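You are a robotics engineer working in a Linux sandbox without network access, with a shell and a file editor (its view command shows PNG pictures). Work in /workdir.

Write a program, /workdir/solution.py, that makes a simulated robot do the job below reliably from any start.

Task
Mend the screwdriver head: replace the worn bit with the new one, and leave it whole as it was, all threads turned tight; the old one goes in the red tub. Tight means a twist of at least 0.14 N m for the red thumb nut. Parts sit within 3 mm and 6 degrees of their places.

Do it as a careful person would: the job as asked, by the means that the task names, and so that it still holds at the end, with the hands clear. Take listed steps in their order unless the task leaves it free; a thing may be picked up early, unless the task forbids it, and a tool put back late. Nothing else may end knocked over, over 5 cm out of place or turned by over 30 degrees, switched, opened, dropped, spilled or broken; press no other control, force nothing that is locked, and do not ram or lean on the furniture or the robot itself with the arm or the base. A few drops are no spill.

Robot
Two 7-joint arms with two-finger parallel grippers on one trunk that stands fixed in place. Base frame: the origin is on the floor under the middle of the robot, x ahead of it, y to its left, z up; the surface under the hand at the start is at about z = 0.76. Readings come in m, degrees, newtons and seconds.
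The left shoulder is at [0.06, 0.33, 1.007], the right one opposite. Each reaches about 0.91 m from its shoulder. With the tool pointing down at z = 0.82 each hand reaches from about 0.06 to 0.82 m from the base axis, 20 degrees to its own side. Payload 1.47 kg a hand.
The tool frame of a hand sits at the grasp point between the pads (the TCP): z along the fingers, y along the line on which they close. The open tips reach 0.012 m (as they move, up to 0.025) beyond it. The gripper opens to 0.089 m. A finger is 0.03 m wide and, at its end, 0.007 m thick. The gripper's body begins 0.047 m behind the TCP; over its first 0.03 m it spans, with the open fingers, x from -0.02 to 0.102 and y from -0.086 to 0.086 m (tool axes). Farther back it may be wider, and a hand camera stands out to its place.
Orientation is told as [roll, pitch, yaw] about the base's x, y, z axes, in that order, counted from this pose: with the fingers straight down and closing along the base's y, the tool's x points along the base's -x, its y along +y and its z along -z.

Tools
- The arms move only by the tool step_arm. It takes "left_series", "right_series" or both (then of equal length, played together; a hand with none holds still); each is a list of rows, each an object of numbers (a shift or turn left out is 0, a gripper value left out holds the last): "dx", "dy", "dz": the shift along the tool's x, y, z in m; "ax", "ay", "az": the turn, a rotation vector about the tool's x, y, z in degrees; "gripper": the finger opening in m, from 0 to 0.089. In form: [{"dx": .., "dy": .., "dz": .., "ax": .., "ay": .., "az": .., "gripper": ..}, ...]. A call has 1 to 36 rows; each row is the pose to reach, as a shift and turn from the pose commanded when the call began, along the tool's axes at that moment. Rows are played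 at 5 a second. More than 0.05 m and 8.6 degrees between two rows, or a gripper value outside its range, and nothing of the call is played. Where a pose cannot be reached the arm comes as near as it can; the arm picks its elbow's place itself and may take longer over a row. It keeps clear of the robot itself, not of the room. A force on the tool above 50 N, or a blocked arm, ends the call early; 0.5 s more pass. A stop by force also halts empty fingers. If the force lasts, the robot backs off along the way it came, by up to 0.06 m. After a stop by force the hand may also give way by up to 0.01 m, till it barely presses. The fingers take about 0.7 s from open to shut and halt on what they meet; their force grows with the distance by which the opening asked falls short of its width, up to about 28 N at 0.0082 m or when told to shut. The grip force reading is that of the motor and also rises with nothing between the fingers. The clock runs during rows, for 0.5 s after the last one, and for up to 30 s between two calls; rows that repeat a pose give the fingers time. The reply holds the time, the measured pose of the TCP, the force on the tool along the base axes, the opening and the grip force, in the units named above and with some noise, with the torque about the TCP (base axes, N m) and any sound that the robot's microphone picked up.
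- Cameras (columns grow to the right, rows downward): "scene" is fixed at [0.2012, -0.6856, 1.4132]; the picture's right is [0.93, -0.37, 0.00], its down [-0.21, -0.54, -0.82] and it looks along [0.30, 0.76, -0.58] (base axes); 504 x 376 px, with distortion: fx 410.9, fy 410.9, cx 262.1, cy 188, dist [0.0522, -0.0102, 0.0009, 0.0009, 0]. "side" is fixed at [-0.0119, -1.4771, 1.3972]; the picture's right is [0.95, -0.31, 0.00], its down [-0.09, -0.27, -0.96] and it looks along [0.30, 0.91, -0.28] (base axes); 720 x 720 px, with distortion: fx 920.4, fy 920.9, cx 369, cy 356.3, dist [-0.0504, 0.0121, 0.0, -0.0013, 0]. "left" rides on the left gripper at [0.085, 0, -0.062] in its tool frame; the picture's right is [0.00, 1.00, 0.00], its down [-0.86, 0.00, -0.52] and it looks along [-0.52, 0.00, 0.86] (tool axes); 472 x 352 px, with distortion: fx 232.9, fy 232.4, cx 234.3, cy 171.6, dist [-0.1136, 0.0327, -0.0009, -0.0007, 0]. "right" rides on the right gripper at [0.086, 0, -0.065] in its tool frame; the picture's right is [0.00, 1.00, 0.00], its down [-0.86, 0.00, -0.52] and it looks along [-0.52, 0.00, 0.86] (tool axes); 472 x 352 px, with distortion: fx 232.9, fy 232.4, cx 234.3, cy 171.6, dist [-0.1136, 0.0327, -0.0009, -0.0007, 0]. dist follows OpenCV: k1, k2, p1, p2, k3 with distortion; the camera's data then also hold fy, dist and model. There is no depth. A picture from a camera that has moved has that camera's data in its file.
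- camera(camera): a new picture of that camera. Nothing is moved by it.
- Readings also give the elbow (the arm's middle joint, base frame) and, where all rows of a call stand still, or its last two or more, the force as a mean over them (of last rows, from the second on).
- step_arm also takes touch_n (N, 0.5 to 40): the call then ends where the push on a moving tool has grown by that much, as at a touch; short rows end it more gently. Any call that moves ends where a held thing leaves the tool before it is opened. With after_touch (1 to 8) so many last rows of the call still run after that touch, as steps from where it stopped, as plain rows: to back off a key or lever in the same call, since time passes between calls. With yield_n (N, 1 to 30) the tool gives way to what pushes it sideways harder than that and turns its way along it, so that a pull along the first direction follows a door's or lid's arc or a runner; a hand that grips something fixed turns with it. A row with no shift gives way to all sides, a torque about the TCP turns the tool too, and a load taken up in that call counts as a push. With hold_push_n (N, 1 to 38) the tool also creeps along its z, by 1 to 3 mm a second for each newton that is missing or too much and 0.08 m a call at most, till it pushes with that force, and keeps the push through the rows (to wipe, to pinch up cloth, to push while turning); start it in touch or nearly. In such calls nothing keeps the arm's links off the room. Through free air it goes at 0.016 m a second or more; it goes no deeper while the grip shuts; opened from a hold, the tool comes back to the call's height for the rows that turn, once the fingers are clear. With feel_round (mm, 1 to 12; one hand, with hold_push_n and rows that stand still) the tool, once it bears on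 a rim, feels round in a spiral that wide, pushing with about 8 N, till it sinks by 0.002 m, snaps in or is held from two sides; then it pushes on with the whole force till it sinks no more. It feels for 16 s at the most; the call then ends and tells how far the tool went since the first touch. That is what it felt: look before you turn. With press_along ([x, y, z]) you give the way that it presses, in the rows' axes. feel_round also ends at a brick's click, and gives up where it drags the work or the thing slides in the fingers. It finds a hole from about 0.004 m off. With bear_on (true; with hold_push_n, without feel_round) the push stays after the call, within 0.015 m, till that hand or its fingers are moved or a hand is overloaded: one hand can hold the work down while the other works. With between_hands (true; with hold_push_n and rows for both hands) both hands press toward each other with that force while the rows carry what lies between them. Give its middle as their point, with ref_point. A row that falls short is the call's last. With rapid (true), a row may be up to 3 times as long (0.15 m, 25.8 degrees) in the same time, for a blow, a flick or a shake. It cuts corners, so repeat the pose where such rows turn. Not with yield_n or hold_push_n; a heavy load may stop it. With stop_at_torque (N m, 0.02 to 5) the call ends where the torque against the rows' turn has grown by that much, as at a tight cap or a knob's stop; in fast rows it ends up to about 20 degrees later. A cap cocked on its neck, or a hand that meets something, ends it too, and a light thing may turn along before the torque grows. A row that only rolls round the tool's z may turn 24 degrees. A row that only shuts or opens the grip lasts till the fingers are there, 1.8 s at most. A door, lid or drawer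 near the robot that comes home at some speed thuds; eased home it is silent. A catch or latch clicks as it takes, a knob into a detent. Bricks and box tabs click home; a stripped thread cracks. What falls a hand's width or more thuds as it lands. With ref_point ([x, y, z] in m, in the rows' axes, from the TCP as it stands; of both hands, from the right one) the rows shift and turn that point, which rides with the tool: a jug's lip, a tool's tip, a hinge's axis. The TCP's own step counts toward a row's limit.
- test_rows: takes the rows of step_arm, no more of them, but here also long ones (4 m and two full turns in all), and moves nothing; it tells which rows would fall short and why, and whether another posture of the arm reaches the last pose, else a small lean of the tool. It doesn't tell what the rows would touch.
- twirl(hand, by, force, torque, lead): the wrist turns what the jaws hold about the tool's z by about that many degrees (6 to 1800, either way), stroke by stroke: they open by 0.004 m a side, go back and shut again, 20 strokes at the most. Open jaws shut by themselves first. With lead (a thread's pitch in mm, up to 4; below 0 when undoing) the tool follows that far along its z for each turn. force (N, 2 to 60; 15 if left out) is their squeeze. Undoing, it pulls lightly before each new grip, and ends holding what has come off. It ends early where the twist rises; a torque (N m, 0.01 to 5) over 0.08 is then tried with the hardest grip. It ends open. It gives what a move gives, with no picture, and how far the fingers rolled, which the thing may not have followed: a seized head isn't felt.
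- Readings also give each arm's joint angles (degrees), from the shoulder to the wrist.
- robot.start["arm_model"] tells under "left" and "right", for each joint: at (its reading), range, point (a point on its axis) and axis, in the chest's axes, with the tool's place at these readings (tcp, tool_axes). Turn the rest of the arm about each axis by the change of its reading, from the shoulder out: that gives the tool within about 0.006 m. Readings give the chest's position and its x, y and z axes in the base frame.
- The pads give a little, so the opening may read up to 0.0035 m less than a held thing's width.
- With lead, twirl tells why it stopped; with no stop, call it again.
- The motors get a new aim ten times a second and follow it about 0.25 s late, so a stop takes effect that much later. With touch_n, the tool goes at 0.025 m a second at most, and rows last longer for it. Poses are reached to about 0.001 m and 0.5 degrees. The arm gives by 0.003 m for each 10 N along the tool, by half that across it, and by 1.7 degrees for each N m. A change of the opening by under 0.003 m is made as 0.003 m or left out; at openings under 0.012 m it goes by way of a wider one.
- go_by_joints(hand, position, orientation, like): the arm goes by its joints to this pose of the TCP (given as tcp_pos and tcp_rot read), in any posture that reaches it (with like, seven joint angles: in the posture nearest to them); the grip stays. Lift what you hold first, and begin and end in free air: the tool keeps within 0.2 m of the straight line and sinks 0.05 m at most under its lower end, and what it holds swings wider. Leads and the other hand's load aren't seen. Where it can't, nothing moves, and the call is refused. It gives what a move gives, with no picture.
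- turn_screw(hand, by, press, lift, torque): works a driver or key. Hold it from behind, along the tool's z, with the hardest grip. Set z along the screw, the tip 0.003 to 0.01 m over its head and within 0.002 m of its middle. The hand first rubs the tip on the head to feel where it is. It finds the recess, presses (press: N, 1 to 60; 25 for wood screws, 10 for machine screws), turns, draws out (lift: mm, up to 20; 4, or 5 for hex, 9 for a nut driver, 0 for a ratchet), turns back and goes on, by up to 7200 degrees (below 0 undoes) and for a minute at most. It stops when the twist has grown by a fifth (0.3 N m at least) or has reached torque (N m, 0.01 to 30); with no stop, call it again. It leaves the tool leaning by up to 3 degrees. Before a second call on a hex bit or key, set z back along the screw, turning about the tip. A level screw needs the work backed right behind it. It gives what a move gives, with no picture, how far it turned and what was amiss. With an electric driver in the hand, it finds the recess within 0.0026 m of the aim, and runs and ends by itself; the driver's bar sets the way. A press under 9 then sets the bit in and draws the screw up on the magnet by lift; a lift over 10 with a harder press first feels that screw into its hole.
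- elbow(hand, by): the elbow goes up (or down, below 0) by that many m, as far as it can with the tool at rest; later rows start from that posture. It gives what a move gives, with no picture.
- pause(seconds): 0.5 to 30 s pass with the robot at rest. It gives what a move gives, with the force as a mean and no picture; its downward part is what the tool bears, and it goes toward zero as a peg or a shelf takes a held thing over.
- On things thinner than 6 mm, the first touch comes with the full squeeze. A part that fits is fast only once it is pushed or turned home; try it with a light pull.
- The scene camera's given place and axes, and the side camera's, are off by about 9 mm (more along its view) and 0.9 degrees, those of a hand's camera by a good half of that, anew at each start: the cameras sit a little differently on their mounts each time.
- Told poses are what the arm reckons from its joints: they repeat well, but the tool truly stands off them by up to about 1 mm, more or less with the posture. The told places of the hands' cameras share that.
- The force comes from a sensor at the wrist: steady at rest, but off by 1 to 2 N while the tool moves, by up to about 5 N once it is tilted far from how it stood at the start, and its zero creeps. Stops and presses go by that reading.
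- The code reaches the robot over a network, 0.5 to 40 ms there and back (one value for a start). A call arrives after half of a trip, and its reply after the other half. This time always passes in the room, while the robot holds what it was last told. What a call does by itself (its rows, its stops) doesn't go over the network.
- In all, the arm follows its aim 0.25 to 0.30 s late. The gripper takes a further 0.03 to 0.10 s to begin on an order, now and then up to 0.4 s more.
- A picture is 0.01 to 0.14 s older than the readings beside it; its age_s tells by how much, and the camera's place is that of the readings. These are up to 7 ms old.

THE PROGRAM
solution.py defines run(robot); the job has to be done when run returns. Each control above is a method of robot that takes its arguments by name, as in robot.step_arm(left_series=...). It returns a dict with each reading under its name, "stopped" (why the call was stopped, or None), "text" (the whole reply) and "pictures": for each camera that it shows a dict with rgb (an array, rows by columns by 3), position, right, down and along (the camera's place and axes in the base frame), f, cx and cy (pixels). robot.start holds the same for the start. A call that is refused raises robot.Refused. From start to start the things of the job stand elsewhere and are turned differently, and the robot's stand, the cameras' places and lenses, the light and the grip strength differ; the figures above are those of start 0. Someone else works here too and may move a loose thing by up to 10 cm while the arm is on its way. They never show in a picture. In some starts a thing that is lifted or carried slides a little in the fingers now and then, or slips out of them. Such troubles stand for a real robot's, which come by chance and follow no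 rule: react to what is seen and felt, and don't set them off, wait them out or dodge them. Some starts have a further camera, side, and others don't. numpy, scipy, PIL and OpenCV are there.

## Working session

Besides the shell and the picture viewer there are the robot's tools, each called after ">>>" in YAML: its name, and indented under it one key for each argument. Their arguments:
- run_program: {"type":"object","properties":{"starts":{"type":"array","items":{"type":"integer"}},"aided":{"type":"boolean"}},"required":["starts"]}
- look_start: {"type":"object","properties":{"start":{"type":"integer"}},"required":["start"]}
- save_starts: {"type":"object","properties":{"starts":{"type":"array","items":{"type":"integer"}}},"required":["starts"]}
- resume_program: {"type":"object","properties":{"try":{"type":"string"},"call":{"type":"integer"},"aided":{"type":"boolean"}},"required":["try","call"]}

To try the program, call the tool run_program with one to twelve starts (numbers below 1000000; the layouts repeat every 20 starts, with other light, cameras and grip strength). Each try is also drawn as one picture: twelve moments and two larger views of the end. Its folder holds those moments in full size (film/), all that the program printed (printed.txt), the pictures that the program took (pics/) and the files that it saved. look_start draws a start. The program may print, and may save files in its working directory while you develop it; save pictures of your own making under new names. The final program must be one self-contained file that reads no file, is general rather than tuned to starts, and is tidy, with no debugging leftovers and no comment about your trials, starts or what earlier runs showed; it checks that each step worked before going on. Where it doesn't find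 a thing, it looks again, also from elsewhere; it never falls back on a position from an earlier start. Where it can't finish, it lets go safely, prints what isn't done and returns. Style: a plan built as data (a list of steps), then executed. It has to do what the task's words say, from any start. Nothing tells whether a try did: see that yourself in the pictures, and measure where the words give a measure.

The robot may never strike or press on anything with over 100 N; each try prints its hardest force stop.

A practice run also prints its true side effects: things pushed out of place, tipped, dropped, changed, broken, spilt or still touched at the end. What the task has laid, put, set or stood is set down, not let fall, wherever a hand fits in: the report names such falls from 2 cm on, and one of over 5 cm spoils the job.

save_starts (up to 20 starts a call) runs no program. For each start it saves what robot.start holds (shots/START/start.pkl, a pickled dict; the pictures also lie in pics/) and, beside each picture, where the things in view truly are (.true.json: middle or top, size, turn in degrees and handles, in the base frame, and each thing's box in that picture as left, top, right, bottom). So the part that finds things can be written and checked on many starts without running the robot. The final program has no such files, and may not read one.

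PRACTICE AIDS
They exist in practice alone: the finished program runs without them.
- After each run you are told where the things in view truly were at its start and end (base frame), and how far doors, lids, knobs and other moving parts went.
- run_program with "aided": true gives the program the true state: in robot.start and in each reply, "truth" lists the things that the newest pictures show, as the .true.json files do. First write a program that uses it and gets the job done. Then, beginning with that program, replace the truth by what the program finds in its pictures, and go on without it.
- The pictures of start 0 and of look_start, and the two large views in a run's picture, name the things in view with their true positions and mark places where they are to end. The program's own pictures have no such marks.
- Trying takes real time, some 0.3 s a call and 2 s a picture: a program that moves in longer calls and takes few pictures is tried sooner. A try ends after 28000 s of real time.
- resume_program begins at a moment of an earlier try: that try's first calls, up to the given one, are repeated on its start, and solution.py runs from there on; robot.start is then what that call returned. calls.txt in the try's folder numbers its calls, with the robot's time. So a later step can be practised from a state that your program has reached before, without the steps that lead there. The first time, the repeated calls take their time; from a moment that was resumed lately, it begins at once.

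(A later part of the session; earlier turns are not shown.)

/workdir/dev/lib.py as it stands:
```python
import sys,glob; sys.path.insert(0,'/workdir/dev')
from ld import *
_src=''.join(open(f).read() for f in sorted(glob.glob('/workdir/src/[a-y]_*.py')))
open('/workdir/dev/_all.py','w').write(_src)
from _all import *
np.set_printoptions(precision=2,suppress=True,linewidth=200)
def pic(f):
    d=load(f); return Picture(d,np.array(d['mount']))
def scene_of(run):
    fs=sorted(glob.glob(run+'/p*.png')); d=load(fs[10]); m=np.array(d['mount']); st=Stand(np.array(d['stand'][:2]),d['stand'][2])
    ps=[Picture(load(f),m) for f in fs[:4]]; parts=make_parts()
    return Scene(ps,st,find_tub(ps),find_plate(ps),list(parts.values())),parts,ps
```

```bash
cd /workdir; ls runs/035_start67/pics | grep right.png | sort -n | head -75 | tr '\n' ' '; cat dev/mont.py; cat dev/ld.py; cat dev/t16.py; sed -n 270,385p runs/035_start67/calls.txt | tr '\n' ';'
```

```text
000_right.png 008_right.png 011_right.png 013_right.png 015_right.png 019_right.png 023_right.png 027_right.png 032_right.png 038_right.png 042_right.png 046_right.png 108_right.png 110_right.png 121_right.png 176_right.png 186_right.png 198_right.png 208_right.png 219_right.png 228_right.png 241_right.png 250_right.png 261_right.png 269_right.png 281_right.png 283_right.png 295_right.png 298_right.png 300_right.png 314_right.png 365_right.png 368_right.png 373_right.png 375_right.png 377_right.png 379_right.png 382_right.png 385_right.png 389_right.png 394_right.png 397_right.png 401_right.png 405_right.png 407_right.png 417_right.png 427_right.png 429_right.png 434_right.png 436_right.png 439_right.png 441_right.png 444_right.png 447_right.png 451_right.png 455_right.png 458_right.png 462_right.png 466_right.png 469_right.png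 478_right.png 488_right.png 490_right.png 496_right.png 498_right.png 500_right.png 502_right.png 505_right.png 508_right.png 512_right.png 516_right.png 519_right.png 523_right.png 528_right.png 530_right.png import sys,cv2,numpy as np
# usage: mont.py out scale ncols rot files...
out,sc,nc,rot=sys.argv[1],float(sys.argv[2]),int(sys.argv[3]),int(sys.argv[4])
ims=[]
for f in sys.argv[5:]:
    crop=None
    if '@' in f: f,c=f.split('@'); crop=list(map(int,c.split(',')))
    im=cv2.imread(f)
    if crop: im=im[crop[1]:crop[3],crop[0]:crop[2]]
    if rot: im=im[::-1,::-1]
    im=cv2.resize(im,None,fx=sc,fy=sc,interpolation=cv2.INTER_CUBIC)
    cv2.putText(im,f.split('/')[-1][:-4],(3,14),0,0.5,(0,255,255),1)
    ims.append(im)
h=max(i.shape[0] for i in ims);w=max(i.shape[1] for i in ims)
ims=[cv2.copyMakeBorder(i,0,h-i.shape[0],0,w-i.shape[1],0) for i in ims]
while len(ims)%nc: ims.append(ims[0]*0)
cv2.imwrite(out,np.vstack([np.hstack(ims[i:i+nc]) for i in range(0,len(ims),nc)]))
import json,cv2,numpy as np
def load(f):
    f=f[:-4] if f.endswith('.png') else f[:-5] if f.endswith('.json') else f
    d=json.load(open(f+'.json')); d['rgb']=cv2.imread(f+'.png')[:,:,::-1].copy(); return d
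def T(d,name): return [t for t in d['read']['truth'] if t['name']==name]
from lib import *
import re,_all
def odd(self,t=22):
    ground = cv2.medianBlur(self.rgb.clip(0, 255).astype(np.uint8), 51)
    return ndimage.binary_closing(np.abs(self.rgb - ground).max(-1) > t, disc(2))
Picture.odd22=property(lambda s:odd(s,22)); Picture.odd30=property(lambda s:odd(s,30)); Picture.odd40=property(lambda s:odd(s,40))
def w2(self,t):
    detail = cv2.morphologyEx(self.r, cv2.MORPH_CLOSE, disc(3).astype(np.uint8))-cv2.morphologyEx(self.r, cv2.MORPH_OPEN, disc(3).astype(np.uint8))
    return ndimage.binary_closing(detail>t,disc(2))
Picture.w15=property(lambda s:w2(s,15)); Picture.w25=property(lambda s:w2(s,25))
def cases(name):
    for run in sorted(glob.glob('/workdir/runs/0[12][0-9]_start*')):
        if int(run.split('/')[-1][:3])<14: continue
        try: L=open(run+'/log.txt').read().split('\n')
        except: continue
        for i,l in enumerate(L):
            if l.startswith('  seen '+name) and 'close' in L[i-1] and 'close' in L[i-2]:
                near=np.array(re.search(r'at \[(.*?)\]',l).group(1).split(),float)
                m=re.search(r'true \[(.*?)\] (\S+) (\S+)',l); tr=np.array(m.group(1).split(','),float) if m else None
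                if (tr is not None and apart(tr,near)<0.02) or '-> (' in l:
                    yield run,[run+'/'+L[i-k].split()[1]+'.png' for k in (2,1)],near,tr,m and m.group(2,3)
if __name__=='__main__':
  for run,fs,near,tr,rest in cases('spring'):
    ps=[pic(f) for f in fs]; out=[]
    for looks in (('glint','wiry'),('odd22',),('odd30',),('odd40',),('w15',),('w25',)):
        part=make_parts()['spring']; part.looks=looks
        s=fit_part(part,ps,at(near,0.77),lambda p:BENCH if apart(p,near)<0.04 else None)
        out.append('     -      ' if not s else '%s %.2f %4.1f '%('L' if s.lying else 'U',s.fit,apart(s.middle,tr)*1000 if tr is not None else -1))
    print(run[-11:],fs[0][-14:-10],*out,rest,sep='|')
270 434.6 s step_arm;271 435.9 s step_arm;272 438.1 s step_arm;273 438.1 s camera;274 438.9 s step_arm;275 439.9 s step_arm;276 440.6 s step_arm;277 441.4 s step_arm;278 443.9 s step_arm;279 444.8 s step_arm;280 445.6 s step_arm;281 446.4 s step_arm;282 447.6 s step_arm;283 448.6 s step_arm;284 449.4 s step_arm;285 450.1 s step_arm;286 451.3 s step_arm;287 452.3 s step_arm;288 453.0 s step_arm;289 454.2 s step_arm;290 454.9 s step_arm;291 455.9 s step_arm;292 456.7 s step_arm;293 457.4 s step_arm;294 459.9 s step_arm;295 460.9 s step_arm;296 461.7 s step_arm;297 462.4 s step_arm;298 463.6 s step_arm;299 464.6 s step_arm;300 465.3 s step_arm;301 466.1 s step_arm;302 467.3 s step_arm;303 468.2 s step_arm;304 468.9 s step_arm;305 469.7 s step_arm;306 470.8 s step_arm;307 471.8 s step_arm;308 472.5 s step_arm;309 473.3 s step_arm;310 474.6 s step_arm;311 476.2 s step_arm;312 477.2 s step_arm;313 478.3 s step_arm;314 479.3 s step_arm;315 480.6 s step_arm;316 482.9 s step_arm;317 484.0 s step_arm;318 484.9 s step_arm;319 486.1 s step_arm;320 487.5 s step_arm;321 489.2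 s step_arm;322 489.2 s camera;323 492.4 s step_arm;324 492.4 s camera;325 493.8 s step_arm;326 495.8 s step_arm;327 496.9 s go_by_joints;328 499.9 s step_arm;329 499.9 s camera;330 501.9 s step_arm;331 502.0 s camera;332 504.0 s step_arm;333 504.1 s camera;334 506.3 s step_arm;335 506.3 s camera;336 509.2 s step_arm;337 510.3 s step_arm;338 510.4 s camera;339 511.9 s step_arm;340 513.0 s step_arm;341 513.0 s camera;342 514.5 s step_arm;343 515.2 s step_arm;344 516.4 s step_arm;345 516.4 s camera;346 518.1 s step_arm;347 518.8 s step_arm;348 520.0 s step_arm;349 520.0 s camera;350 521.3 s step_arm;351 522.4 s step_arm;352 522.5 s camera;353 524.1 s step_arm;354 524.9 s step_arm;355 526.0 s step_arm;356 526.0 s camera;357 528.0 s step_arm;358 529.6 s step_arm;359 531.2 s step_arm;360 531.2 s camera;361 534.4 s step_arm;362 534.4 s camera;363 536.4 s step_arm;364 537.3 s step_arm;365 538.9 s step_arm;366 541.4 s step_arm;367 542.6 s step_arm;368 544.1 s step_arm;369 545.7 s step_arm;370 546.7 s step_arm;371 546.7 s camera;372 548.3 s step_arm;373 552.1 s step_arm;374 553.0 s step_arm;375 554.1 s step_arm;376 555.5 s step_arm;377 557.0 s step_arm;378 558.4 s step_arm;379 559.7 s step_arm;380 561.3 s step_arm;381 561.3 s camera;382 564.5 s step_arm;383 564.5 s camera;384 565.9 s step_arm;385 567.9 s step_arm;
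```

```bash
cd /workdir; cat src/a_head.py src/b_pic.py
```

```text
"""Mend the screwdriver head: take it apart, swap the worn bit for the new one, build it up again.

The right arm does the work and finds everything with its own camera.
Lengths are in metres, angles in degrees, forces in newtons, all in the base frame.
"""
import contextlib
import itertools
from dataclasses import dataclass, field

import cv2
import numpy as np
from scipy import ndimage
from scipy.optimize import least_squares
from scipy.spatial.transform import Rotation

UP = np.array([0.0, 0.0, 1.0])
BENCH = 0.76


class Trouble(Exception):
    """A step did not give what it should."""


class NotFound(Trouble):
    """A search of the whole bench gave nothing."""


class OutOfReach(Trouble):
    """The arm fell short of its aim."""


def wrap(angle):
    return (angle + 180.0) % 360.0 - 180.0


def heading(angle):
    return np.array([np.cos(np.radians(angle)), np.sin(np.radians(angle)), 0.0])


def bearing(vector):
    return float(np.degrees(np.arctan2(vector[1], vector[0])))


def at(point, z):
    return np.array([point[0], point[1], z], float)


def apart(a, b):
    return float(np.hypot(a[0] - b[0], a[1] - b[1]))


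def tool_axes(yaw, pitch=0.0, roll=0.0):
    return Rotation.from_euler("xyz", [roll, pitch, yaw], degrees=True).as_matrix() @ np.diag([-1.0, 1.0, -1.0])


# ---------------------------------------------------------------- pictures

MAT_LEVEL = 105.0
FINGER_ROW = 205  # the fingers show below this row


class Picture:
    """A hand camera picture, as bright as any other on the mat, with its geometry."""

    def __init__(self, data, mount):
        self.data = data
        self.matrix = np.array([[data["f"], 0, data["cx"]], [0, data.get("fy", data["f"]), data["cy"]], [0, 0, 1.0]])
        self.dist = np.array(data.get("dist", np.zeros(5)), float)
        self.remount(mount)
        rgb = cv2.GaussianBlur(np.asarray(data["rgb"], np.float32), (0, 0), 0.6)
        r, g, b = np.moveaxis(rgb, -1, 0)
        mat = (g > 1.3 * r) & (g > 1.1 * b) & (b > 1.1 * r) & (g > 40)
        if mat.sum() > 2000:
            rgb *= MAT_LEVEL / np.median(g[mat])
        self.rgb = rgb
        self.r, self.g, self.b = np.moveaxis(rgb + 4.0, -1, 0)
        self.shape = self.r.shape
        self.ignored = np.zeros(self.shape, bool)

    def remount(self, mount):
        """Correct the told camera place by a shift and a turn in the camera's own axes."""
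        told = np.array([self.data["right"], self.data["down"], self.data["along"]], float).T
        self.place = np.array(self.data["position"], float) + told @ mount[:3]
        self.axes = told @ Rotation.from_rotvec(mount[3:]).as_matrix()

    def project(self, points):
        local = (np.asarray(points, float) - self.place) @ self.axes
        depth = np.maximum(local[..., 2], 1e-3)
        x, y = local[..., 0] / depth, local[..., 1] / depth
        k1, k2, p1, p2, k3 = self.dist
        r2 = np.minimum(x * x + y * y, 3.0)
        gain = 1 + r2 * (k1 + r2 * (k2 + r2 * k3))
        u = x * gain + 2 * p1 * x * y + p2 * (r2 + 2 * x * x)
        v = y * gain + 2 * p2 * x * y + p1 * (r2 + 2 * y * y)
        return np.stack([u, v], -1) * self.matrix.diagonal()[:2] + self.matrix[:2, 2]

    def on_level(self, pixels, z):
        """Where the rays through these pixels meet the height z."""
        pixels = np.asarray(pixels, float)
        flat = cv2.undistortPointsIter(pixels.reshape(-1, 1, 2), self.matrix, self.dist, None, None,
                                       (cv2.TERM_CRITERIA_COUNT, 20, 0))[:, 0]
        rays = np.c_[flat, np.ones(len(flat))] @ self.axes.T
        reach = (z - self.place[2]) / np.minimum(rays[:, 2], -0.05)
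        return (self.place + rays * reach[:, None]).reshape(pixels.shape[:-1] + (3,))

    def scale(self, point):
        """Pixels for each metre at this point."""
        return self.matrix[0, 0] / max((point - self.place) @ self.axes[:, 2], 1e-3)

    def sample(self, layer, points, outside=0.0):
        pixels = self.project(points)
        return ndimage.map_coordinates(np.asarray(layer, np.float32), [pixels[..., 1], pixels[..., 0]],
                                       order=1, cval=outside)

    def ignore(self, bodies):
        """Leave known things out of the search for a part; each is given by points round it."""
        mask = np.zeros(self.shape, np.uint8)
        for points in bodies:
            cv2.fillConvexPoly(mask, cv2.convexHull(self.project(points).clip(-3000, 3000).round().astype(np.int32)), 1)
        self.ignored |= ndimage.binary_dilation(mask, disc(2))
        return self

    def ignore_unchanged(self, earlier):
        """Leave out all that an earlier picture from the same place shows as well."""
        source = earlier.project(self.on_level(np.dstack(np.indices(self.shape)[::-1]), BENCH)).astype(np.float32)
        before = cv2.remap(earlier.rgb, source, None, cv2.INTER_LINEAR, borderMode=cv2.BORDER_REPLICATE)
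        gain = (100 * (self.rgb.sum(-1) + 30) / (before.sum(-1) + 30)).clip(0, 255).astype(np.uint8)
        before *= cv2.medianBlur(gain, 101)[..., None] / 100
        change = np.maximum(self.rgb - cv2.dilate(before, None), cv2.erode(before, None) - self.rgb) - 0.12 * before
        self.ignored |= ~ndimage.binary_closing((change.max(-1) > 10) & (self.thin | ~self.green), disc(2))
        return self

    @property
    def red(self):
        return (self.r > 1.45 * self.g) & (self.r > 1.4 * self.b) & (self.g < 1.45 * self.b) & (self.r > 45)

    @property
    def reddish(self):
        return self.r > 1.25 * np.maximum(self.g, self.b)

    @property
    def blue(self):
        return (self.b > 0.98 * self.g) & (self.b > 1.19 * self.r) & (self.g > 45)

    @property
    def yellow(self):
        return (self.r > 1.6 * self.b) & (self.g > 1.5 * self.b) & (self.g > 130)

    @property
    def white(self):
        return (self.rgb.min(-1) > 150) & (self.r > 0.85 * self.g)

    @property
    def pale(self):
        return (self.r > 120) & (self.r > 0.85 * self.g)

    @property
    def grey(self):
        return (self.r > 75) & (self.r > 0.85 * self.g) & ~self.reddish

    @property
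    def green(self):
        return (self.g > 1.25 * self.r) & (self.g > 1.08 * self.b) & (self.g > 45)

    @property
    def warm(self):
        return self.r - self.b > 0.1 * (self.r + self.b)

    @property
    def rusty(self):
        return self.warm & (self.g < 120)

    @property
    def black(self):
        return (self.g < 42) | ((self.g < 125) & (self.r > 0.85 * self.g) & (self.r < 1.3 * self.g) & (self.b > 0.75 * self.g))

    @property
    def glint(self):
        """Small and lighter than what is round it."""
        light = cv2.morphologyEx(self.r, cv2.MORPH_TOPHAT, disc(14).astype(np.uint8))
        return ndimage.binary_closing((light > 50) & (self.r > 0.8 * self.g) & (self.r < 1.25 * self.g), disc(2))

    @property
    def thin(self):
        """Narrow and darker than what is to both sides of it."""
        return self.g < 0.75 * cv2.morphologyEx(self.g, cv2.MORPH_CLOSE, disc(8).astype(np.uint8))

    @property
    def wiry(self):
        detail = cv2.GaussianBlur(np.abs(cv2.GaussianBlur(self.r, (0, 0), 0.5) - cv2.GaussianBlur(self.r, (0, 0), 1.5)), (0, 0), 1.5)
        return ndimage.binary_erosion(ndimage.binary_fill_holes(detail > 5), disc(2))

    @property
    def odd(self):
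        """Unlike the ground round it."""
        ground = cv2.medianBlur(self.rgb.clip(0, 255).astype(np.uint8), 51)
        return ndimage.binary_closing(np.abs(self.rgb - ground).max(-1) > 26, disc(2))

    @property
    def mat(self):
        r, g, b = (cv2.GaussianBlur(c, (0, 0), 1.5) for c in (self.r, self.g, self.b))
        tint = (b - r) / np.maximum(g - r, 1)
        return self.green & (tint > np.median(tint[self.green]) - 0.17)


def blobs(mask, least=6):
    """The pixels (column, row) of each patch of a mask."""
    count, labels, stats, _ = cv2.connectedComponentsWithStats(mask.astype(np.uint8))
    return [np.argwhere(labels[top:top + rows, left:left + columns] == i)[:, ::-1] + np.array([left, top], float)
            for i, (left, top, columns, rows, area) in enumerate(stats) if i and area >= least]


def disc(radius):
    span = np.arange(-int(radius), int(radius) + 1)
    return np.hypot(span[:, None], span[None, :]) <= radius


def rectangle(points):
    """Middle, length, width and yaw of the smallest rectangle round level points."""
    middle, sides, angle = cv2.minAreaRect((points[:, :2] * 1000).astype(np.float32))
    return np.array(middle) / 1000, max(sides) / 1000, min(sides) / 1000, angle + (0 if sides[0] >= sides[1] else 90)
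```

```bash
cd /workdir/runs/035_start67/pics; python3 /workdir/dev/mont.py /workdir/m.png 1 3 0 365_right.png 368_right.png 373_right.png 405_right.png 407_right.png 417_right.png 427_right.png 429_right.png 466_right.png
```

```text
(no output)
```

View /workdir/m.png

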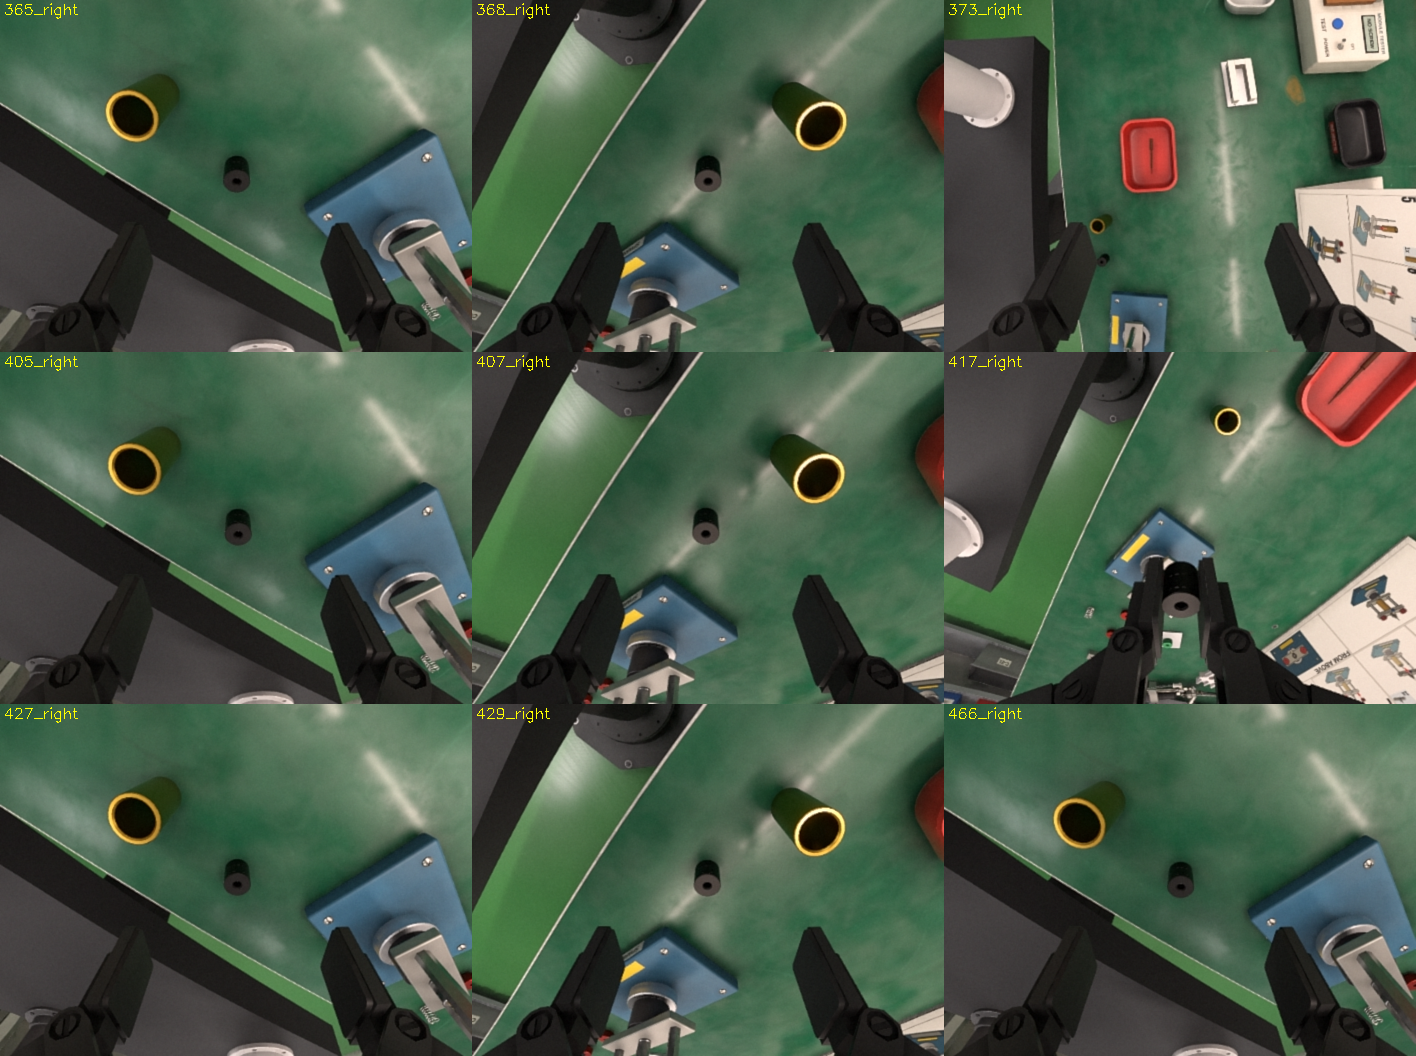

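```bash
cd /workdir; cat src/g_scene.py; cat src/c_stand.py src/d_bench.py
```

```text
# ---------------------------------------------------------------- what is where

class Scene:
    """What is known of the bench and of the things on it."""

    def __init__(self, pictures, stand, tub, plate, parts):
        self.stand, self.tub, self.plate, self.parts = stand, tub, plate, parts
        top, self.bare = map_bench(pictures)
        self.inland = np.cumsum(top, axis=0) * CELL
        clutter = top & ~self.bare
        for middle, reach in ((stand.middle, 0.105), (tub[0], 0.09), (plate, 0.055)):
            clutter &= from_cells(middle) > reach
        solid = ndimage.binary_opening(np.pad(clutter, 5, constant_values=True), disc(4))
        self.open = ndimage.binary_dilation(top & ~solid[5:-5, 5:-5], disc(1))
        # Clutter counts as the taller the broader it is. What runs off the map counts as a wall,
        # unless it is pale like paper and foam, or near the job's things.
        labels = ndimage.label(solid)[0][5:-5, 5:-5]
        pale = np.max([ndimage.uniform_filter(p.sample(p.rgb[:FINGER_ROW].min(-1) > 195, GRID), 15) for p in pictures], axis=0) > 0.4
        wall = np.isin(labels, np.r_[labels[-1], labels[:, 0], labels[:, -1]]) & (labels > 0)
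        wall &= ~ndimage.binary_dilation(pale, disc(7))
        for middle, reach in ((stand.middle, 0.27), (tub[0], 0.2), (plate, 0.18)):
            wall &= from_cells(middle) > reach
        self.bare &= ~ndimage.binary_dilation(wall, disc(15))
        tops = BENCH + np.where(wall, 0.5, np.minimum(0.03 + 2 * CELL * ndimage.distance_transform_edt(clutter), 0.27))
        self.clutter = np.dstack([GRID[..., :2], tops])[::3, ::3][clutter[::3, ::3]]

    def level(self, point):
        """The height at which a loose thing would rest here; None amid the clutter or off the bench."""
        if inside(point, self.stand.middle, self.stand.yaw, 0.15, 0.11):
            return BASE_TOP
        if inside(point, *self.tub, 0.115, 0.082):
            return TUB_FLOOR
        cell = np.round((point[:2] - GRID[0, 0, :2]) / CELL).astype(int)
        return BENCH if np.all((cell >= 0) & (cell < self.open.shape)) and self.open[tuple(cell)] else None

    def pose(self, part, where):
        """How a part rests on the stand, in the bush or on the bench; None for anywhere else."""
        if where == "stand":
            return Sighting(self.stand.point(part.out, 0, part.seat + part.height / 2), UP, self.stand.yaw)
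        if where == "bush":
            return Sighting(at(self.plate, PLATE_TOP + part.height / 2), UP)
        return part.seen if where == "bench" else None

    def bodies(self, but):
        """Points round each of the other parts."""
        return [body for part in self.parts if part is not but for body in filling(part, self.pose(part, part.where))]

    def vacated(self, sought):
        """Points round the places where the parts were at first, and round the tub if its bit could mislead."""
        homes = [body for part in make_parts().values() for body in filling(part, self.pose(part, part.where))]
        return homes + [tub_rim(*self.tub)] * (sought.name == "new bit")

    def obstacles(self, but=None):
        """All that the hand has to keep clear of, as upright columns."""
        stand = self.stand
        columns = [self.clutter, tub_rim(*self.tub), patch(self.plate, 0, 0.02, 0.02, 0.778)] + self.bodies(but)
        columns += [patch(stand.middle, stand.yaw, *size) for size in ((0.15, 0.11, 0.779), (0.028, 0.04, 0.815), (0.1, 0.026, 0.823))]
        columns += [patch(stand.point(x, 0, 0), stand.yaw, 0.008, 0.008, STUD_TOP) for x in (-STUD_OUT, STUD_OUT)]
        columns = np.vstack(columns)
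        floor = self.level(but.seen.middle) if but and but.where == "bench" else None
        return columns[columns[:, 2] > (floor or BENCH) + 0.004]

    def others(self, part):
        return [other for other in self.parts if other is not part and other.where == "bench"]

    def free_spot(self, part):
        """A bare place near the stand, in easy reach, well clear of everything and of the bench's edge."""
        extra = max(part.radius, part.height / 2) - 0.01
        slack = ndimage.distance_transform_edt(self.bare) * CELL - 0.07 - extra / 2
        keep_off = [(self.stand.middle, 0.16), (self.tub[0], 0.13), (self.plate, 0.12)]
        keep_off += [(other.seen.middle, 0.065 + other.radius) for other in self.others(part)]
        for middle, distance in keep_off:
            slack = np.minimum(slack, from_cells(middle) - distance - extra)
        arm = from_cells(SHOULDER)
        cost = from_cells(self.stand.middle) + 20 * (np.maximum(-slack, 0) + np.maximum(0.28 - arm, 0) + np.maximum(arm - 0.58, 0))
        cost += np.maximum(0.18 - self.inland, 0)
        return GRID.reshape(-1, 3)[cost.argmin()].copy()

    def still_bare(self, picture, spot, radius):
        """Whether nothing has come to lie on a spot; if so, the map learns it."""
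        cells = from_cells(spot) < radius
        taken = picture.sample(picture.red | picture.blue | picture.black, GRID[cells]).mean()
        if taken < 0.03 and picture.sample(picture.green, GRID[cells]).mean() > 0.4:
            return True
        self.bare &= ~cells
        return False


def filling(part, seen):
    """The boxes that a part fills, each as points on its bottom and its top."""
    if seen is None:
        return []
    middle, foot, across = seen.middle, seen.middle[2] - part.rest(seen.axis), 2 * part.radius
    if seen.lying:
        boxes = [(middle, bearing(seen.axis), part.height, across, min(across, 0.04))]
    elif part.kind == "yoke":
        boxes = [(middle, seen.yaw, 0.1, 0.026, 0.012), (middle, seen.yaw, 0.016, 0.016, part.height),
                 (middle + 0.018 * heading(seen.yaw - 90), seen.yaw, 0.01, 0.026, 0.028)]
    else:
        boxes = [(middle, 0, across, across, part.height)]
    return [np.vstack([patch(*plan, z) for z in (foot, foot + height)]) for *plan, height in boxes]

# ---------------------------------------------------------------- the service stand

STUD_OUT, STUD_TOP, BASE_TOP = 0.04, 0.8985, 0.776
SCREWS = [(x * 0.062, y * 0.042, 0.7775) for x in (-1, 1) for y in (-1, 1)]
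MARK = (0.0, -0.043, BASE_TOP)


@dataclass
class Stand:
    """Its x runs through the two studs; the yellow mark lies toward its -y."""
    middle: np.ndarray
    yaw: float

    def point(self, x, y, z):
        x, y, z = (np.asarray(v, float)[..., None] for v in np.broadcast_arrays(x, y, z))
        return at(self.middle, 0) + x * heading(self.yaw) + y * heading(self.yaw + 90) + z * UP


def find_stand(pictures):
    """The stand's blue base; which way round it lies is left open."""
    found = []
    for picture in pictures:
        for blob in blobs(ndimage.binary_closing(picture.blue, disc(3)), 1200):
            middle, length, width, yaw = rectangle(picture.on_level(blob, BASE_TOP - 0.002))
            misfit = abs(length - 0.15) + abs(width - 0.11)
            if misfit < 0.02:
                found.append((misfit + 0.03 * apart(middle, picture.place), Stand(middle, yaw)))
    return min(found, key=lambda f: f[0])[1] if found else None


def pale_dot(picture, ground, contrast, point, radius, search):
    """The middle pixel of a small pale dot that a coloured ground surrounds, near where a point shows."""
    guess, scale = picture.project(point), picture.scale(point)
    found = []
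    around = cv2.morphologyEx(contrast, cv2.MORPH_CLOSE, disc(radius * scale + 3).astype(np.uint8))
    for blob in blobs(ndimage.binary_fill_holes(ground) & (contrast < 0.55 * around), 2):
        off = np.linalg.norm(blob.mean(0) - guess)
        if off < search * scale and 0.25 < len(blob) / (np.pi * (radius * scale) ** 2) < 2.5:
            found.append((off, *blob.mean(0)))
    if not found:
        return None
    middle = np.array(min(found)[1:])
    rows, columns = np.indices(picture.shape)
    for _ in range(2):
        reach = np.hypot(columns - middle[0], rows - middle[1]) - radius * scale
        inner, ring = reach < 1.5, (reach >= 1.5) & (reach < 3)
        level = np.median(contrast[ring])
        weight = np.clip((level - contrast[inner]) / level - 0.15, 0, 0.55)
        middle = np.array([columns[inner], rows[inner]]) @ weight / max(weight.sum(), 1e-6)
    return middle


def stand_marks(picture, stand, search):
    """The screw heads and stud ends that a picture shows, as (picture, spot on the stand, pixel)."""
    redness = (picture.r - picture.g) / (picture.r + picture.g)
    blueness = (picture.b - picture.r) / (picture.b + picture.r)
    marks = [((x, 0, STUD_TOP), picture.red, redness, 0.0025) for x in (-STUD_OUT, STUD_OUT)]
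    marks += [(spot, picture.blue, blueness, 0.004) for spot in SCREWS]
    pixels = [pale_dot(picture, ground, contrast, stand.point(*spot), radius, search) for spot, ground, contrast, radius in marks]
    return [(picture, mark[0], pixel) for mark, pixel in zip(marks, pixels) if pixel is not None]


def stand_shift(picture, stand):
    """How far the stand's screw heads lie from where they were; None if too few of them show."""
    shifts = [picture.on_level(pixel, spot[2]) - stand.point(*spot)
              for _, spot, pixel in stand_marks(picture, stand, 0.005) if spot in SCREWS]
    return float(np.median(np.linalg.norm(shifts, axis=1))) if len(shifts) >= 2 else None


def calibrate(pictures, stand, mount, doubt):
    """Fit the stand's place and the camera's seat on the hand, known to within doubt, to views from all round."""
    along = np.linspace(-0.02, 0.02, 5)
    yellow = [sum(p.sample(ndimage.binary_dilation(p.yellow, disc(5)), stand.point(along, side * MARK[1], MARK[2])).sum()
                  for p in pictures) for side in (1, -1)]
    yaw = stand.yaw + (180 if yellow[1] > yellow[0] else 0)
    state = np.r_[stand.middle, np.radians(yaw), mount]

    def unpack(values):
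        for picture in pictures:
            picture.remount(values[3:])
        return Stand(values[:2], float(np.degrees(values[2])))

    def misses(values, marks):
        guess = unpack(values)
        return np.array([picture.project(guess.point(*spot)) - pixel for picture, spot, pixel in marks])

    def cost(values, marks):
        return np.r_[misses(values, marks).ravel(), (values[3:] - mount) / (doubt * np.repeat([1, 2], 3))]

    for search in (0.025, 0.004):
        guess = unpack(state)
        marks = [mark for picture in pictures for mark in stand_marks(picture, guess, search)]
        if len(marks) < 10:
            raise Trouble("too little of the stand can be made out")
        state = least_squares(cost, state, args=(marks,), loss="soft_l1", f_scale=0.5, x_scale=0.01).x
    if np.median(np.linalg.norm(misses(state, marks), axis=1)) > 1.2:
        raise Trouble("the views of the stand do not agree")
    calibrate.debug = (marks, misses(state, marks))  #DBG
    return unpack(state), state[3:]

# ---------------------------------------------------------------- the bench

CELL = 0.003
GRID = np.stack(np.meshgrid(np.arange(0.15, 0.84, CELL), np.arange(-0.70, 0.48, CELL), [BENCH], indexing="ij"), -1)[:, :, 0]
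TUB_RIM, TUB_FLOOR, PLATE_TOP = 0.794, 0.764, 0.766


def from_cells(point):
    return np.linalg.norm(GRID[..., :2] - point[:2], axis=-1)


def inside(point, middle, yaw, length, width):
    off = at(point, 0) - at(middle, 0)
    return abs(off @ heading(yaw)) < length / 2 and abs(off @ heading(yaw + 90)) < width / 2


def find_tub(pictures):
    """Middle and yaw of the red tub's rim."""
    found = []
    for picture in pictures:
        for blob in blobs(picture.red, 1200):
            middle, length, width, yaw = rectangle(picture.on_level(blob, TUB_RIM - 0.002))
            misfit = abs(length - 0.125) + abs(width - 0.092)
            if misfit < 0.025:
                found.append((misfit + 0.02 * apart(middle, picture.place), middle, yaw))
    return min(found, key=lambda f: f[0])[1:] if found else None


def find_plate(pictures):
    """Middle of the new bit's stand: a white square with a green bush on it."""
    found = []
    for picture in pictures:
        lightness = picture.rgb.min(-1)
        for level in (150, 180, 210):
            white = ndimage.binary_opening(picture.white & (lightness > level), disc(1))
            for blob in blobs(white, 300):
                points = picture.on_level(blob, PLATE_TOP)
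                middle, length, width, _ = rectangle(points)
                if 0.053 < width and length < 0.068:
                    turns = np.array([heading(a) for a in range(0, 360, 30)])
                    bush = picture.sample(picture.green, at(middle, 0.777) + 0.007 * turns).mean()
                    rim = picture.sample(white, at(middle, PLATE_TOP) + 0.025 * turns).mean()
                    if bush > 0.4 and rim > 0.7:
                        found.append((abs(length - 0.06) + abs(width - 0.06), middle))
    return min(found, key=lambda f: f[0])[1] if found else None


def map_bench(pictures):
    """Two masks over GRID: the bench top behind its front edge, and where that is bare."""
    seen = np.max([p.sample(p.mat, GRID) for p in pictures], axis=0) > 0.5
    seen = ndimage.binary_closing(ndimage.binary_opening(seen, disc(2)), disc(3))
    padded = np.pad(seen, ((100, 100), (0, 0))).astype(float)
    columns = np.arange(seen.shape[1])
    edges = [np.round(first + slope * (columns - columns.mean())).astype(int)
             for first in range(100) for slope in np.arange(-0.25, 0.25, 0.01)]
    edge = max(edges, key=lambda e: sum(padded[e + 100 + k, columns].sum() - padded[e + 99 - k, columns].sum()
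                                        for k in (0, 3, 6)))
    top = np.arange(seen.shape[0])[:, None] >= edge
    return top, seen & top


def patch(middle, yaw, length, width, top):
    """Upright columns (x, y, top) that fill a rectangle."""
    x, y = np.meshgrid(*(np.linspace(-side / 2, side / 2, int(side / 0.006) + 2) for side in (length, width)))
    return Stand(middle, yaw).point(x.ravel(), y.ravel(), top)


def tub_rim(middle, yaw):
    return np.vstack([patch(at(middle, 0) + side * 0.0595 * heading(yaw), yaw, 0.006, 0.092, TUB_RIM) for side in (-1, 1)]
                     + [patch(at(middle, 0) + side * 0.043 * heading(yaw + 90), yaw, 0.125, 0.006, TUB_RIM) for side in (-1, 1)])


def hand_clearance(columns, tcp, yaw, pitch, opening, sight=None):
    """The least gap between the columns and the hand, taken as a set of balls, or its camera's line of sight."""
    balls = [(x, side * (opening / 2 + out), z, radius) for side in (-1, 1) for x in (-0.008, 0.008)
             for out, z, radius in ((0.003, 0.019, 0.006), (0.005, 0.005, 0.007), (0.008, -0.01, 0.009), (0.014, -0.028, 0.012))]
    balls += [(0, y, -0.065, 0.022) for y in (-0.055, -0.028, 0, 0.028, 0.055)]
    balls += [(x, y, -0.068, 0.023) for x in (0.04, 0.08) for y in (-0.015, 0.015)]
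    balls += [(0, 0, -z, 0.055) for z in (0.12, 0.17, 0.22, 0.27)]
    balls, axes = np.array(balls), tool_axes(yaw, pitch)
    middles, radii = tcp + balls[:, :3] @ axes.T, balls[:, 3]
    if sight is not None:
        middles = np.vstack([middles, np.linspace(tcp + axes @ CAMERA, sight, 6)[1:3]])
        radii = np.r_[radii, 0, 0]
    near = columns[np.linalg.norm(columns[:, :2] - tcp[:2], axis=1) < 0.1 + apart(tcp, tcp - 0.27 * axes[:, 2]) + 0.06]
    gaps = middles[:, None] - near[None]
    gaps[..., 2] = np.maximum(gaps[..., 2], 0)
    return float((np.linalg.norm(gaps, axis=-1).min(1, initial=1.0) - radii).min())
```

```bash
cd /workdir; cat src/f_hand.py; cat dev/fin.sh dev/mk.sh; cat src/z_dbg.py; cat dev/ed.py; cat runs/035_start67/pics/365_right.json | head -c 900
```

```text
# ---------------------------------------------------------------- the hand

SHOULDER = np.array([0.06, -0.33, 1.007])
CAMERA, SIGHT = np.array([0.086, 0.0, -0.065]), np.array([-0.519, 0.0, 0.855])
FINGER, TRAVEL, WIDE_OPEN = 0.025, 0.99, 0.089
WRIST_LOW, WRIST_HIGH = 25.0, 335.0


def wrist(point, yaw):
    """The tool's yaw counted from the arm's own bearing; the wrist cannot pass through 0."""
    return (yaw - bearing(at(point, 0) - SHOULDER)) % 360.0


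def yaw_at(point, wrist_angle):
    return wrist_angle + bearing(at(point, 0) - SHOULDER)


def in_reach(tcp, yaw, pitch):
    """Whether the arm can take this pose, and the one above it at the travel height."""
    along, margin = tool_axes(yaw, pitch)[:, 2], min(abs(pitch), 25)
    for z in (tcp[2], max(tcp[2], TRAVEL)):
        flange = at(tcp, z) - 0.247 * along - SHOULDER
        span = np.hypot(flange @ along, np.linalg.norm(np.cross(flange, along)) - 0.076)
        if not 0.18 < span < 0.625:
            return False
    return WRIST_LOW + margin <= wrist(tcp, yaw) <= WRIST_HIGH - margin


def viewpoint(target, distance, yaw, pitch):
    """Where the TCP is when the camera looks at the target from that far."""
    return target - tool_axes(yaw, pitch) @ (CAMERA + distance * SIGHT)


def overhead(point, distance, yaw):
    """The pose in which the camera looks straight down, with this point well clear of the fingers in its picture."""
    return viewpoint(at(point, BENCH) + 0.05 * heading(yaw), distance, yaw, 31), yaw, 31


class Hand:
    """One arm: its newest readings, and the pose that it was last told to take."""

    def __init__(self, robot, side):
        self.robot, self.side = robot, side
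        self.load = 0.0  # the width of what it carries
        self.heard = []
        self.read(robot.start)
        self.sync()

    def read(self, reply):
        self.place, self.turn, self.force, self.torque, self.joints = (
            np.array(reply[f"{self.side}_{name}"], float)
            for name in ("tcp_pos", "tcp_rot", "contact_force", "torque", "joint angles"))
        self.width, self.stopped = reply[f"{self.side}_grip_width"], reply.get("stopped")
        self.heard += [line for line in reply["text"].splitlines() if line.startswith("heard")]
        self.reply = reply  #DBG

    def sync(self):
        self.aim, self.aim_turn = self.place.copy(), self.turn.copy()

    @property
    def yaw(self):
        return self.aim_turn[2]

    def play(self, poses, opening=None, **options):
        """Go through poses (place, [roll, pitch, yaw]); tell whether the call was stopped."""
        for first in range(0, len(poses), 36):
            chunk, axes = poses[first:first + 36], tool_axes(*self.aim_turn[::-1])
            rows = []
            for place, turn in chunk:
                spin = Rotation.from_matrix(axes.T @ tool_axes(*turn[::-1])).as_rotvec(degrees=True)
                row = dict(zip(("dx", "dy", "dz", "ax", "ay", "az"), map(float, np.r_[axes.T @ (place - self.aim), spin])))
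                rows.append(row if opening is None else {**row, "gripper": float(opening)})
            dbg_rows(self, rows, options)  #DBG
            self.read(self.robot.step_arm(**{f"{self.side}_series": rows}, **options))
            if "hold_push_n" in options:
                self.sync()
            elif self.stopped:
                self.aim, self.aim_turn = self.nearest([(self.aim, self.aim_turn)] + chunk)
            else:
                self.aim, self.aim_turn = (v.copy() for v in chunk[-1])
            if self.load and ("left the tool" in (self.stopped or "") or self.width < self.load - 0.003):
                raise Trouble("the part slipped in the fingers")
            if self.stopped:
                return True
        return False

    def nearest(self, poses):
        """The pose on a path that is nearest to where the tool stands."""
        path = np.array([np.r_[pose] for pose in poses])
        fine = np.concatenate([np.linspace(a, b, 20) for a, b in zip(path, path[1:])])
        off = np.linalg.norm(fine[:, :3] - self.place, axis=1) + 0.002 * np.linalg.norm(wrap(fine[:, 3:] - self.turn), axis=1)
        return np.split(fine[off.argmin()].copy(), 2)

    def move(self, place, yaw=None, pitch=None, opening=None, step=0.04, rest=0, **options):
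        """A straight move; the yaw goes the way that the wrist allows."""
        place, start = np.array(place, float), self.aim_turn.copy()
        end = np.array([0.0, start[1] if pitch is None else pitch, start[2]])
        if abs(end[1]) < 3:
            end[1] = 0.0
        if yaw is not None:
            end[2] += wrist(place, yaw) - wrist(self.aim, start[2]) + wrap(yaw_at(place, 0) - yaw_at(self.aim, 0))
        count = int(np.ceil(max(1, np.linalg.norm(place - self.aim) / step, np.linalg.norm(end - start) / 8)))
        poses = [(self.aim + (place - self.aim) * k / count, start + (end - start) * k / count) for k in range(1, count + 1)]
        return self.play(poses + poses[-1:] * rest, opening, **options)

    def free_move(self, place, *arguments, **options):
        """A move through free air, which has to arrive."""
        if self.move(place, *arguments, **options):
            raise Trouble(f"a move was stopped: {self.stopped}")
        if np.linalg.norm(self.place - self.aim) > 0.01 or np.abs(wrap(self.turn - self.aim_turn)).max() > 5:
            self.sync()
            raise OutOfReach("the arm fell short of its aim")
        self.aim += 0.35 * (self.place - self.aim)
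        self.aim_turn += 0.35 * wrap(self.turn - self.aim_turn)

    def rise(self, by, **options):
        return self.move(self.aim + by * UP, **options)

    def rock_up(self):
        """Rise a little in small circles, which works a part loose from the one under it."""
        self.rise(0.0015)
        rounds = [0.003 * min(1, k / 2) * heading(45 * k) + 0.0045 * k / 32 * UP for k in range(1, 33)]
        self.play([(self.aim + shift, self.aim_turn) for shift in rounds + [0.0045 * UP]])

    def spin(self, by, lead=0.0, rate=23.0, **options):
        """Roll the upright tool, counter-clockwise as seen from above, rising by lead for each turn."""
        count = int(np.ceil(abs(by) / rate))
        return self.play([(self.aim + UP * lead * angle / 360, self.aim_turn + UP * angle)
                          for angle in np.linspace(0, by, count + 1)[1:]], **options)

    def spin_to(self, wrist_angle, **options):
        return self.spin(wrist_angle - wrist(self.aim, self.yaw), **options)

    def set_jaws(self, opening):
        self.play([(self.aim, self.aim_turn)] * 2, opening)
        return self.width

    def climb(self):
        if self.aim[2] < TRAVEL - 0.005:
            self.free_move(at(self.aim, TRAVEL))

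    def travel(self, place, yaw, pitch=0.0, opening=None, rest=0):
        """Up to the travel height, across, and down to the place."""
        self.climb()
        upright = abs(self.aim_turn[1]) < 3
        if upright and abs(wrist(place, yaw) - wrist(self.aim, self.yaw)) > 45:
            self.aim_turn[:2] = 0
            if self.spin_to(wrist(place, yaw)):
                raise Trouble(f"a move was stopped: {self.stopped}")
        self.free_move(at(place, max(TRAVEL, place[2])), yaw, pitch, opening, rest=rest if place[2] >= TRAVEL else 0)
        if place[2] < TRAVEL:
            self.free_move(place, yaw, pitch, rest=rest)

    def lower(self, place, force=3.0):
        """Go slowly down to a place; tell whether the tool came to bear on something first."""
        last = np.inf
        while self.move(place, step=0.003, touch_n=force):
            if self.place[2] > last - 0.001:
                return True
            last = self.place[2]
        return False

    def feel_in(self, width):
        """Push down gently and feel round, that many mm wide, for a way to go deeper."""
        down = tool_axes(*self.aim_turn[::-1]).T @ -UP
        self.play([(self.aim, self.aim_turn)] * 5, hold_push_n=6, feel_round=width, press_along=down.round(4).tolist())

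    def ease(self):
        """Give way to the sideways pull of a fixed thing in the fingers."""
        self.move(at(self.place, self.aim[2]))

    def straighten(self):
        """Bring the elbow back over the line from shoulder to hand, if it has drifted far from it."""
        if abs(self.joints[2]) > 35:
            home = np.array([0.38, -0.25, 1.08])
            angle = float(np.clip(wrist(self.aim, self.yaw), 60, 300))
            self.travel(home, yaw_at(home, angle))
            with contextlib.suppress(self.robot.Refused):
                self.read(self.robot.go_by_joints(
                    hand=self.side, position=home.tolist(), orientation=[0.0, 0.0, float(wrap(yaw_at(home, angle)))],
                    like=[yaw_at(home, 0), 0.0, 0.0, 110.0, 0.0, 70.0, 180.0 - angle]))
            self.sync()
#!/bin/bash
cd /workdir; cat src/[a-y]_*.py | grep -v '#DBG$' | python3 -c "
import sys,re
s=re.sub(r'\n{4,}','\n\n\n',sys.stdin.read()); s=re.sub(r'\n+(# -{20})',r'\n\n\n\1',s); sys.stdout.write(s.rstrip()+'\n')" > solution.py; python3 -m py_compile solution.py && echo built; grep -nE "dbg|show\(|log\(|open\(|truth" solution.py; wc -l solution.py; awk 'length>140' solution.py | wc -l
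#!/bin/bash
cd /workdir; cat src/[a-z]_*.py > solution.py; python3 -m py_compile solution.py && echo built


# ---- development helpers
import json as _json
_log = open("log.txt", "w"); _n = [0]; _truth = [[]]
np.set_printoptions(precision=4, suppress=True, linewidth=200)
def log(*a):
    print(*[round(x, 4) if isinstance(x, float) else x for x in a], file=_log, flush=True)
def _extra(t):
    return [l.replace("; the commanded pose now lies on the row's line, as far along as the tool got",'').replace('the force on the tool changed by as much as was asked','TOUCH').replace(' (right hand)','')[:160] for l in t.split('\n') if not l.startswith(('left_','right_','chest','time_s','right joints allow','left joints allow'))]
def show(job, tag):
    h = job.hand
    log(" ", tag, "t%.0f" % h.reply["time_s"], h.place.tolist(), h.turn.tolist(), "e", ((h.place - h.aim) * 1000).round(1).tolist(), "F", h.force.tolist(), "Tz", h.torque[2], "w", h.width, *_extra(h.reply["text"]))
def dbg_snap(job, reply):
    import sys
    f = sys._getframe(2); f = f.f_back if f.f_code.co_name == "look_from" else f
    tag = {"changes": "again", "close_views": "close", "measure_stand": "cal", "check_stand": "check", "set_down": "spot", "offer": "held"}.get(f.f_code.co_name, "wide")
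    pic = reply["pictures"]["right"]; _n[0] += 1
    name = "p%03d_%s" % (_n[0], tag.replace(" ", ""))
    cv2.imwrite(name + ".png", np.asarray(pic["rgb"])[:, :, ::-1])
    d = {k: (v.tolist() if hasattr(v, "tolist") else v) for k, v in pic.items() if k != "rgb"}
    d["read"] = {k: v for k, v in job.hand.reply.items() if k not in ("pictures", "text", "arm_model", "truth")}
    d["read"]["truth"] = _truth[0] = reply.get("truth") or []
    d["mount"] = job.mount.tolist()
    d["stand"] = None if job.scene is None else [*map(float, job.scene.stand.middle), job.scene.stand.yaw]
    _json.dump(d, open(name + ".json", "w"))
    log("  pic", name)
def dbg_seen(part, place, s):
    c = [t for t in _truth[0] if (part.name if part.kind == "bit" else part.kind) in t["name"] and "centre" in t]
    t = min(c, key=lambda t: apart(t["centre"], place)) if c else {}
    log("  seen", part.name, "at", place[:2], "->", s and (s.middle, s.axis.round(2), round(s.yaw, 1), round(s.fit, 2)), "true", t.get("centre"), t.get("yaw"), t.get("tilt"))
def dbg_trouble(job, action, names, fault):
    show(job, "TROUBLE " + fault)
def dbg_rows(hand, rows, options):
    pass
def sub(f,a,b):
    f='/workdir/src/'+f; s=open(f).read(); assert s.count(a)==1,(f,a,s.count(a)); open(f,'w').write(s.replace(a,b))
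def between(f,a,b,new):
    f='/workdir/src/'+f; s=open(f).read(); assert s.count(a)==1,(f,a,s.count(a)); i=s.index(a); j=s.index(b,i+1); open(f,'w').write(s[:i]+new+s[j:])
{"position": [0.3863, 0.0633, 0.9154], "right": [0.706, -0.7082, 0.0003], "down": [-0.6068, -0.6048, 0.5157], "along": [-0.3651, -0.3643, -0.8567], "f": 232.9, "cx": 234.3, "cy": 171.6, "fy": 232.4, "dist": [-0.1136, 0.0327, -0.0009, -0.0007, 0], "model": "radial", "age_s": 0.079}
```

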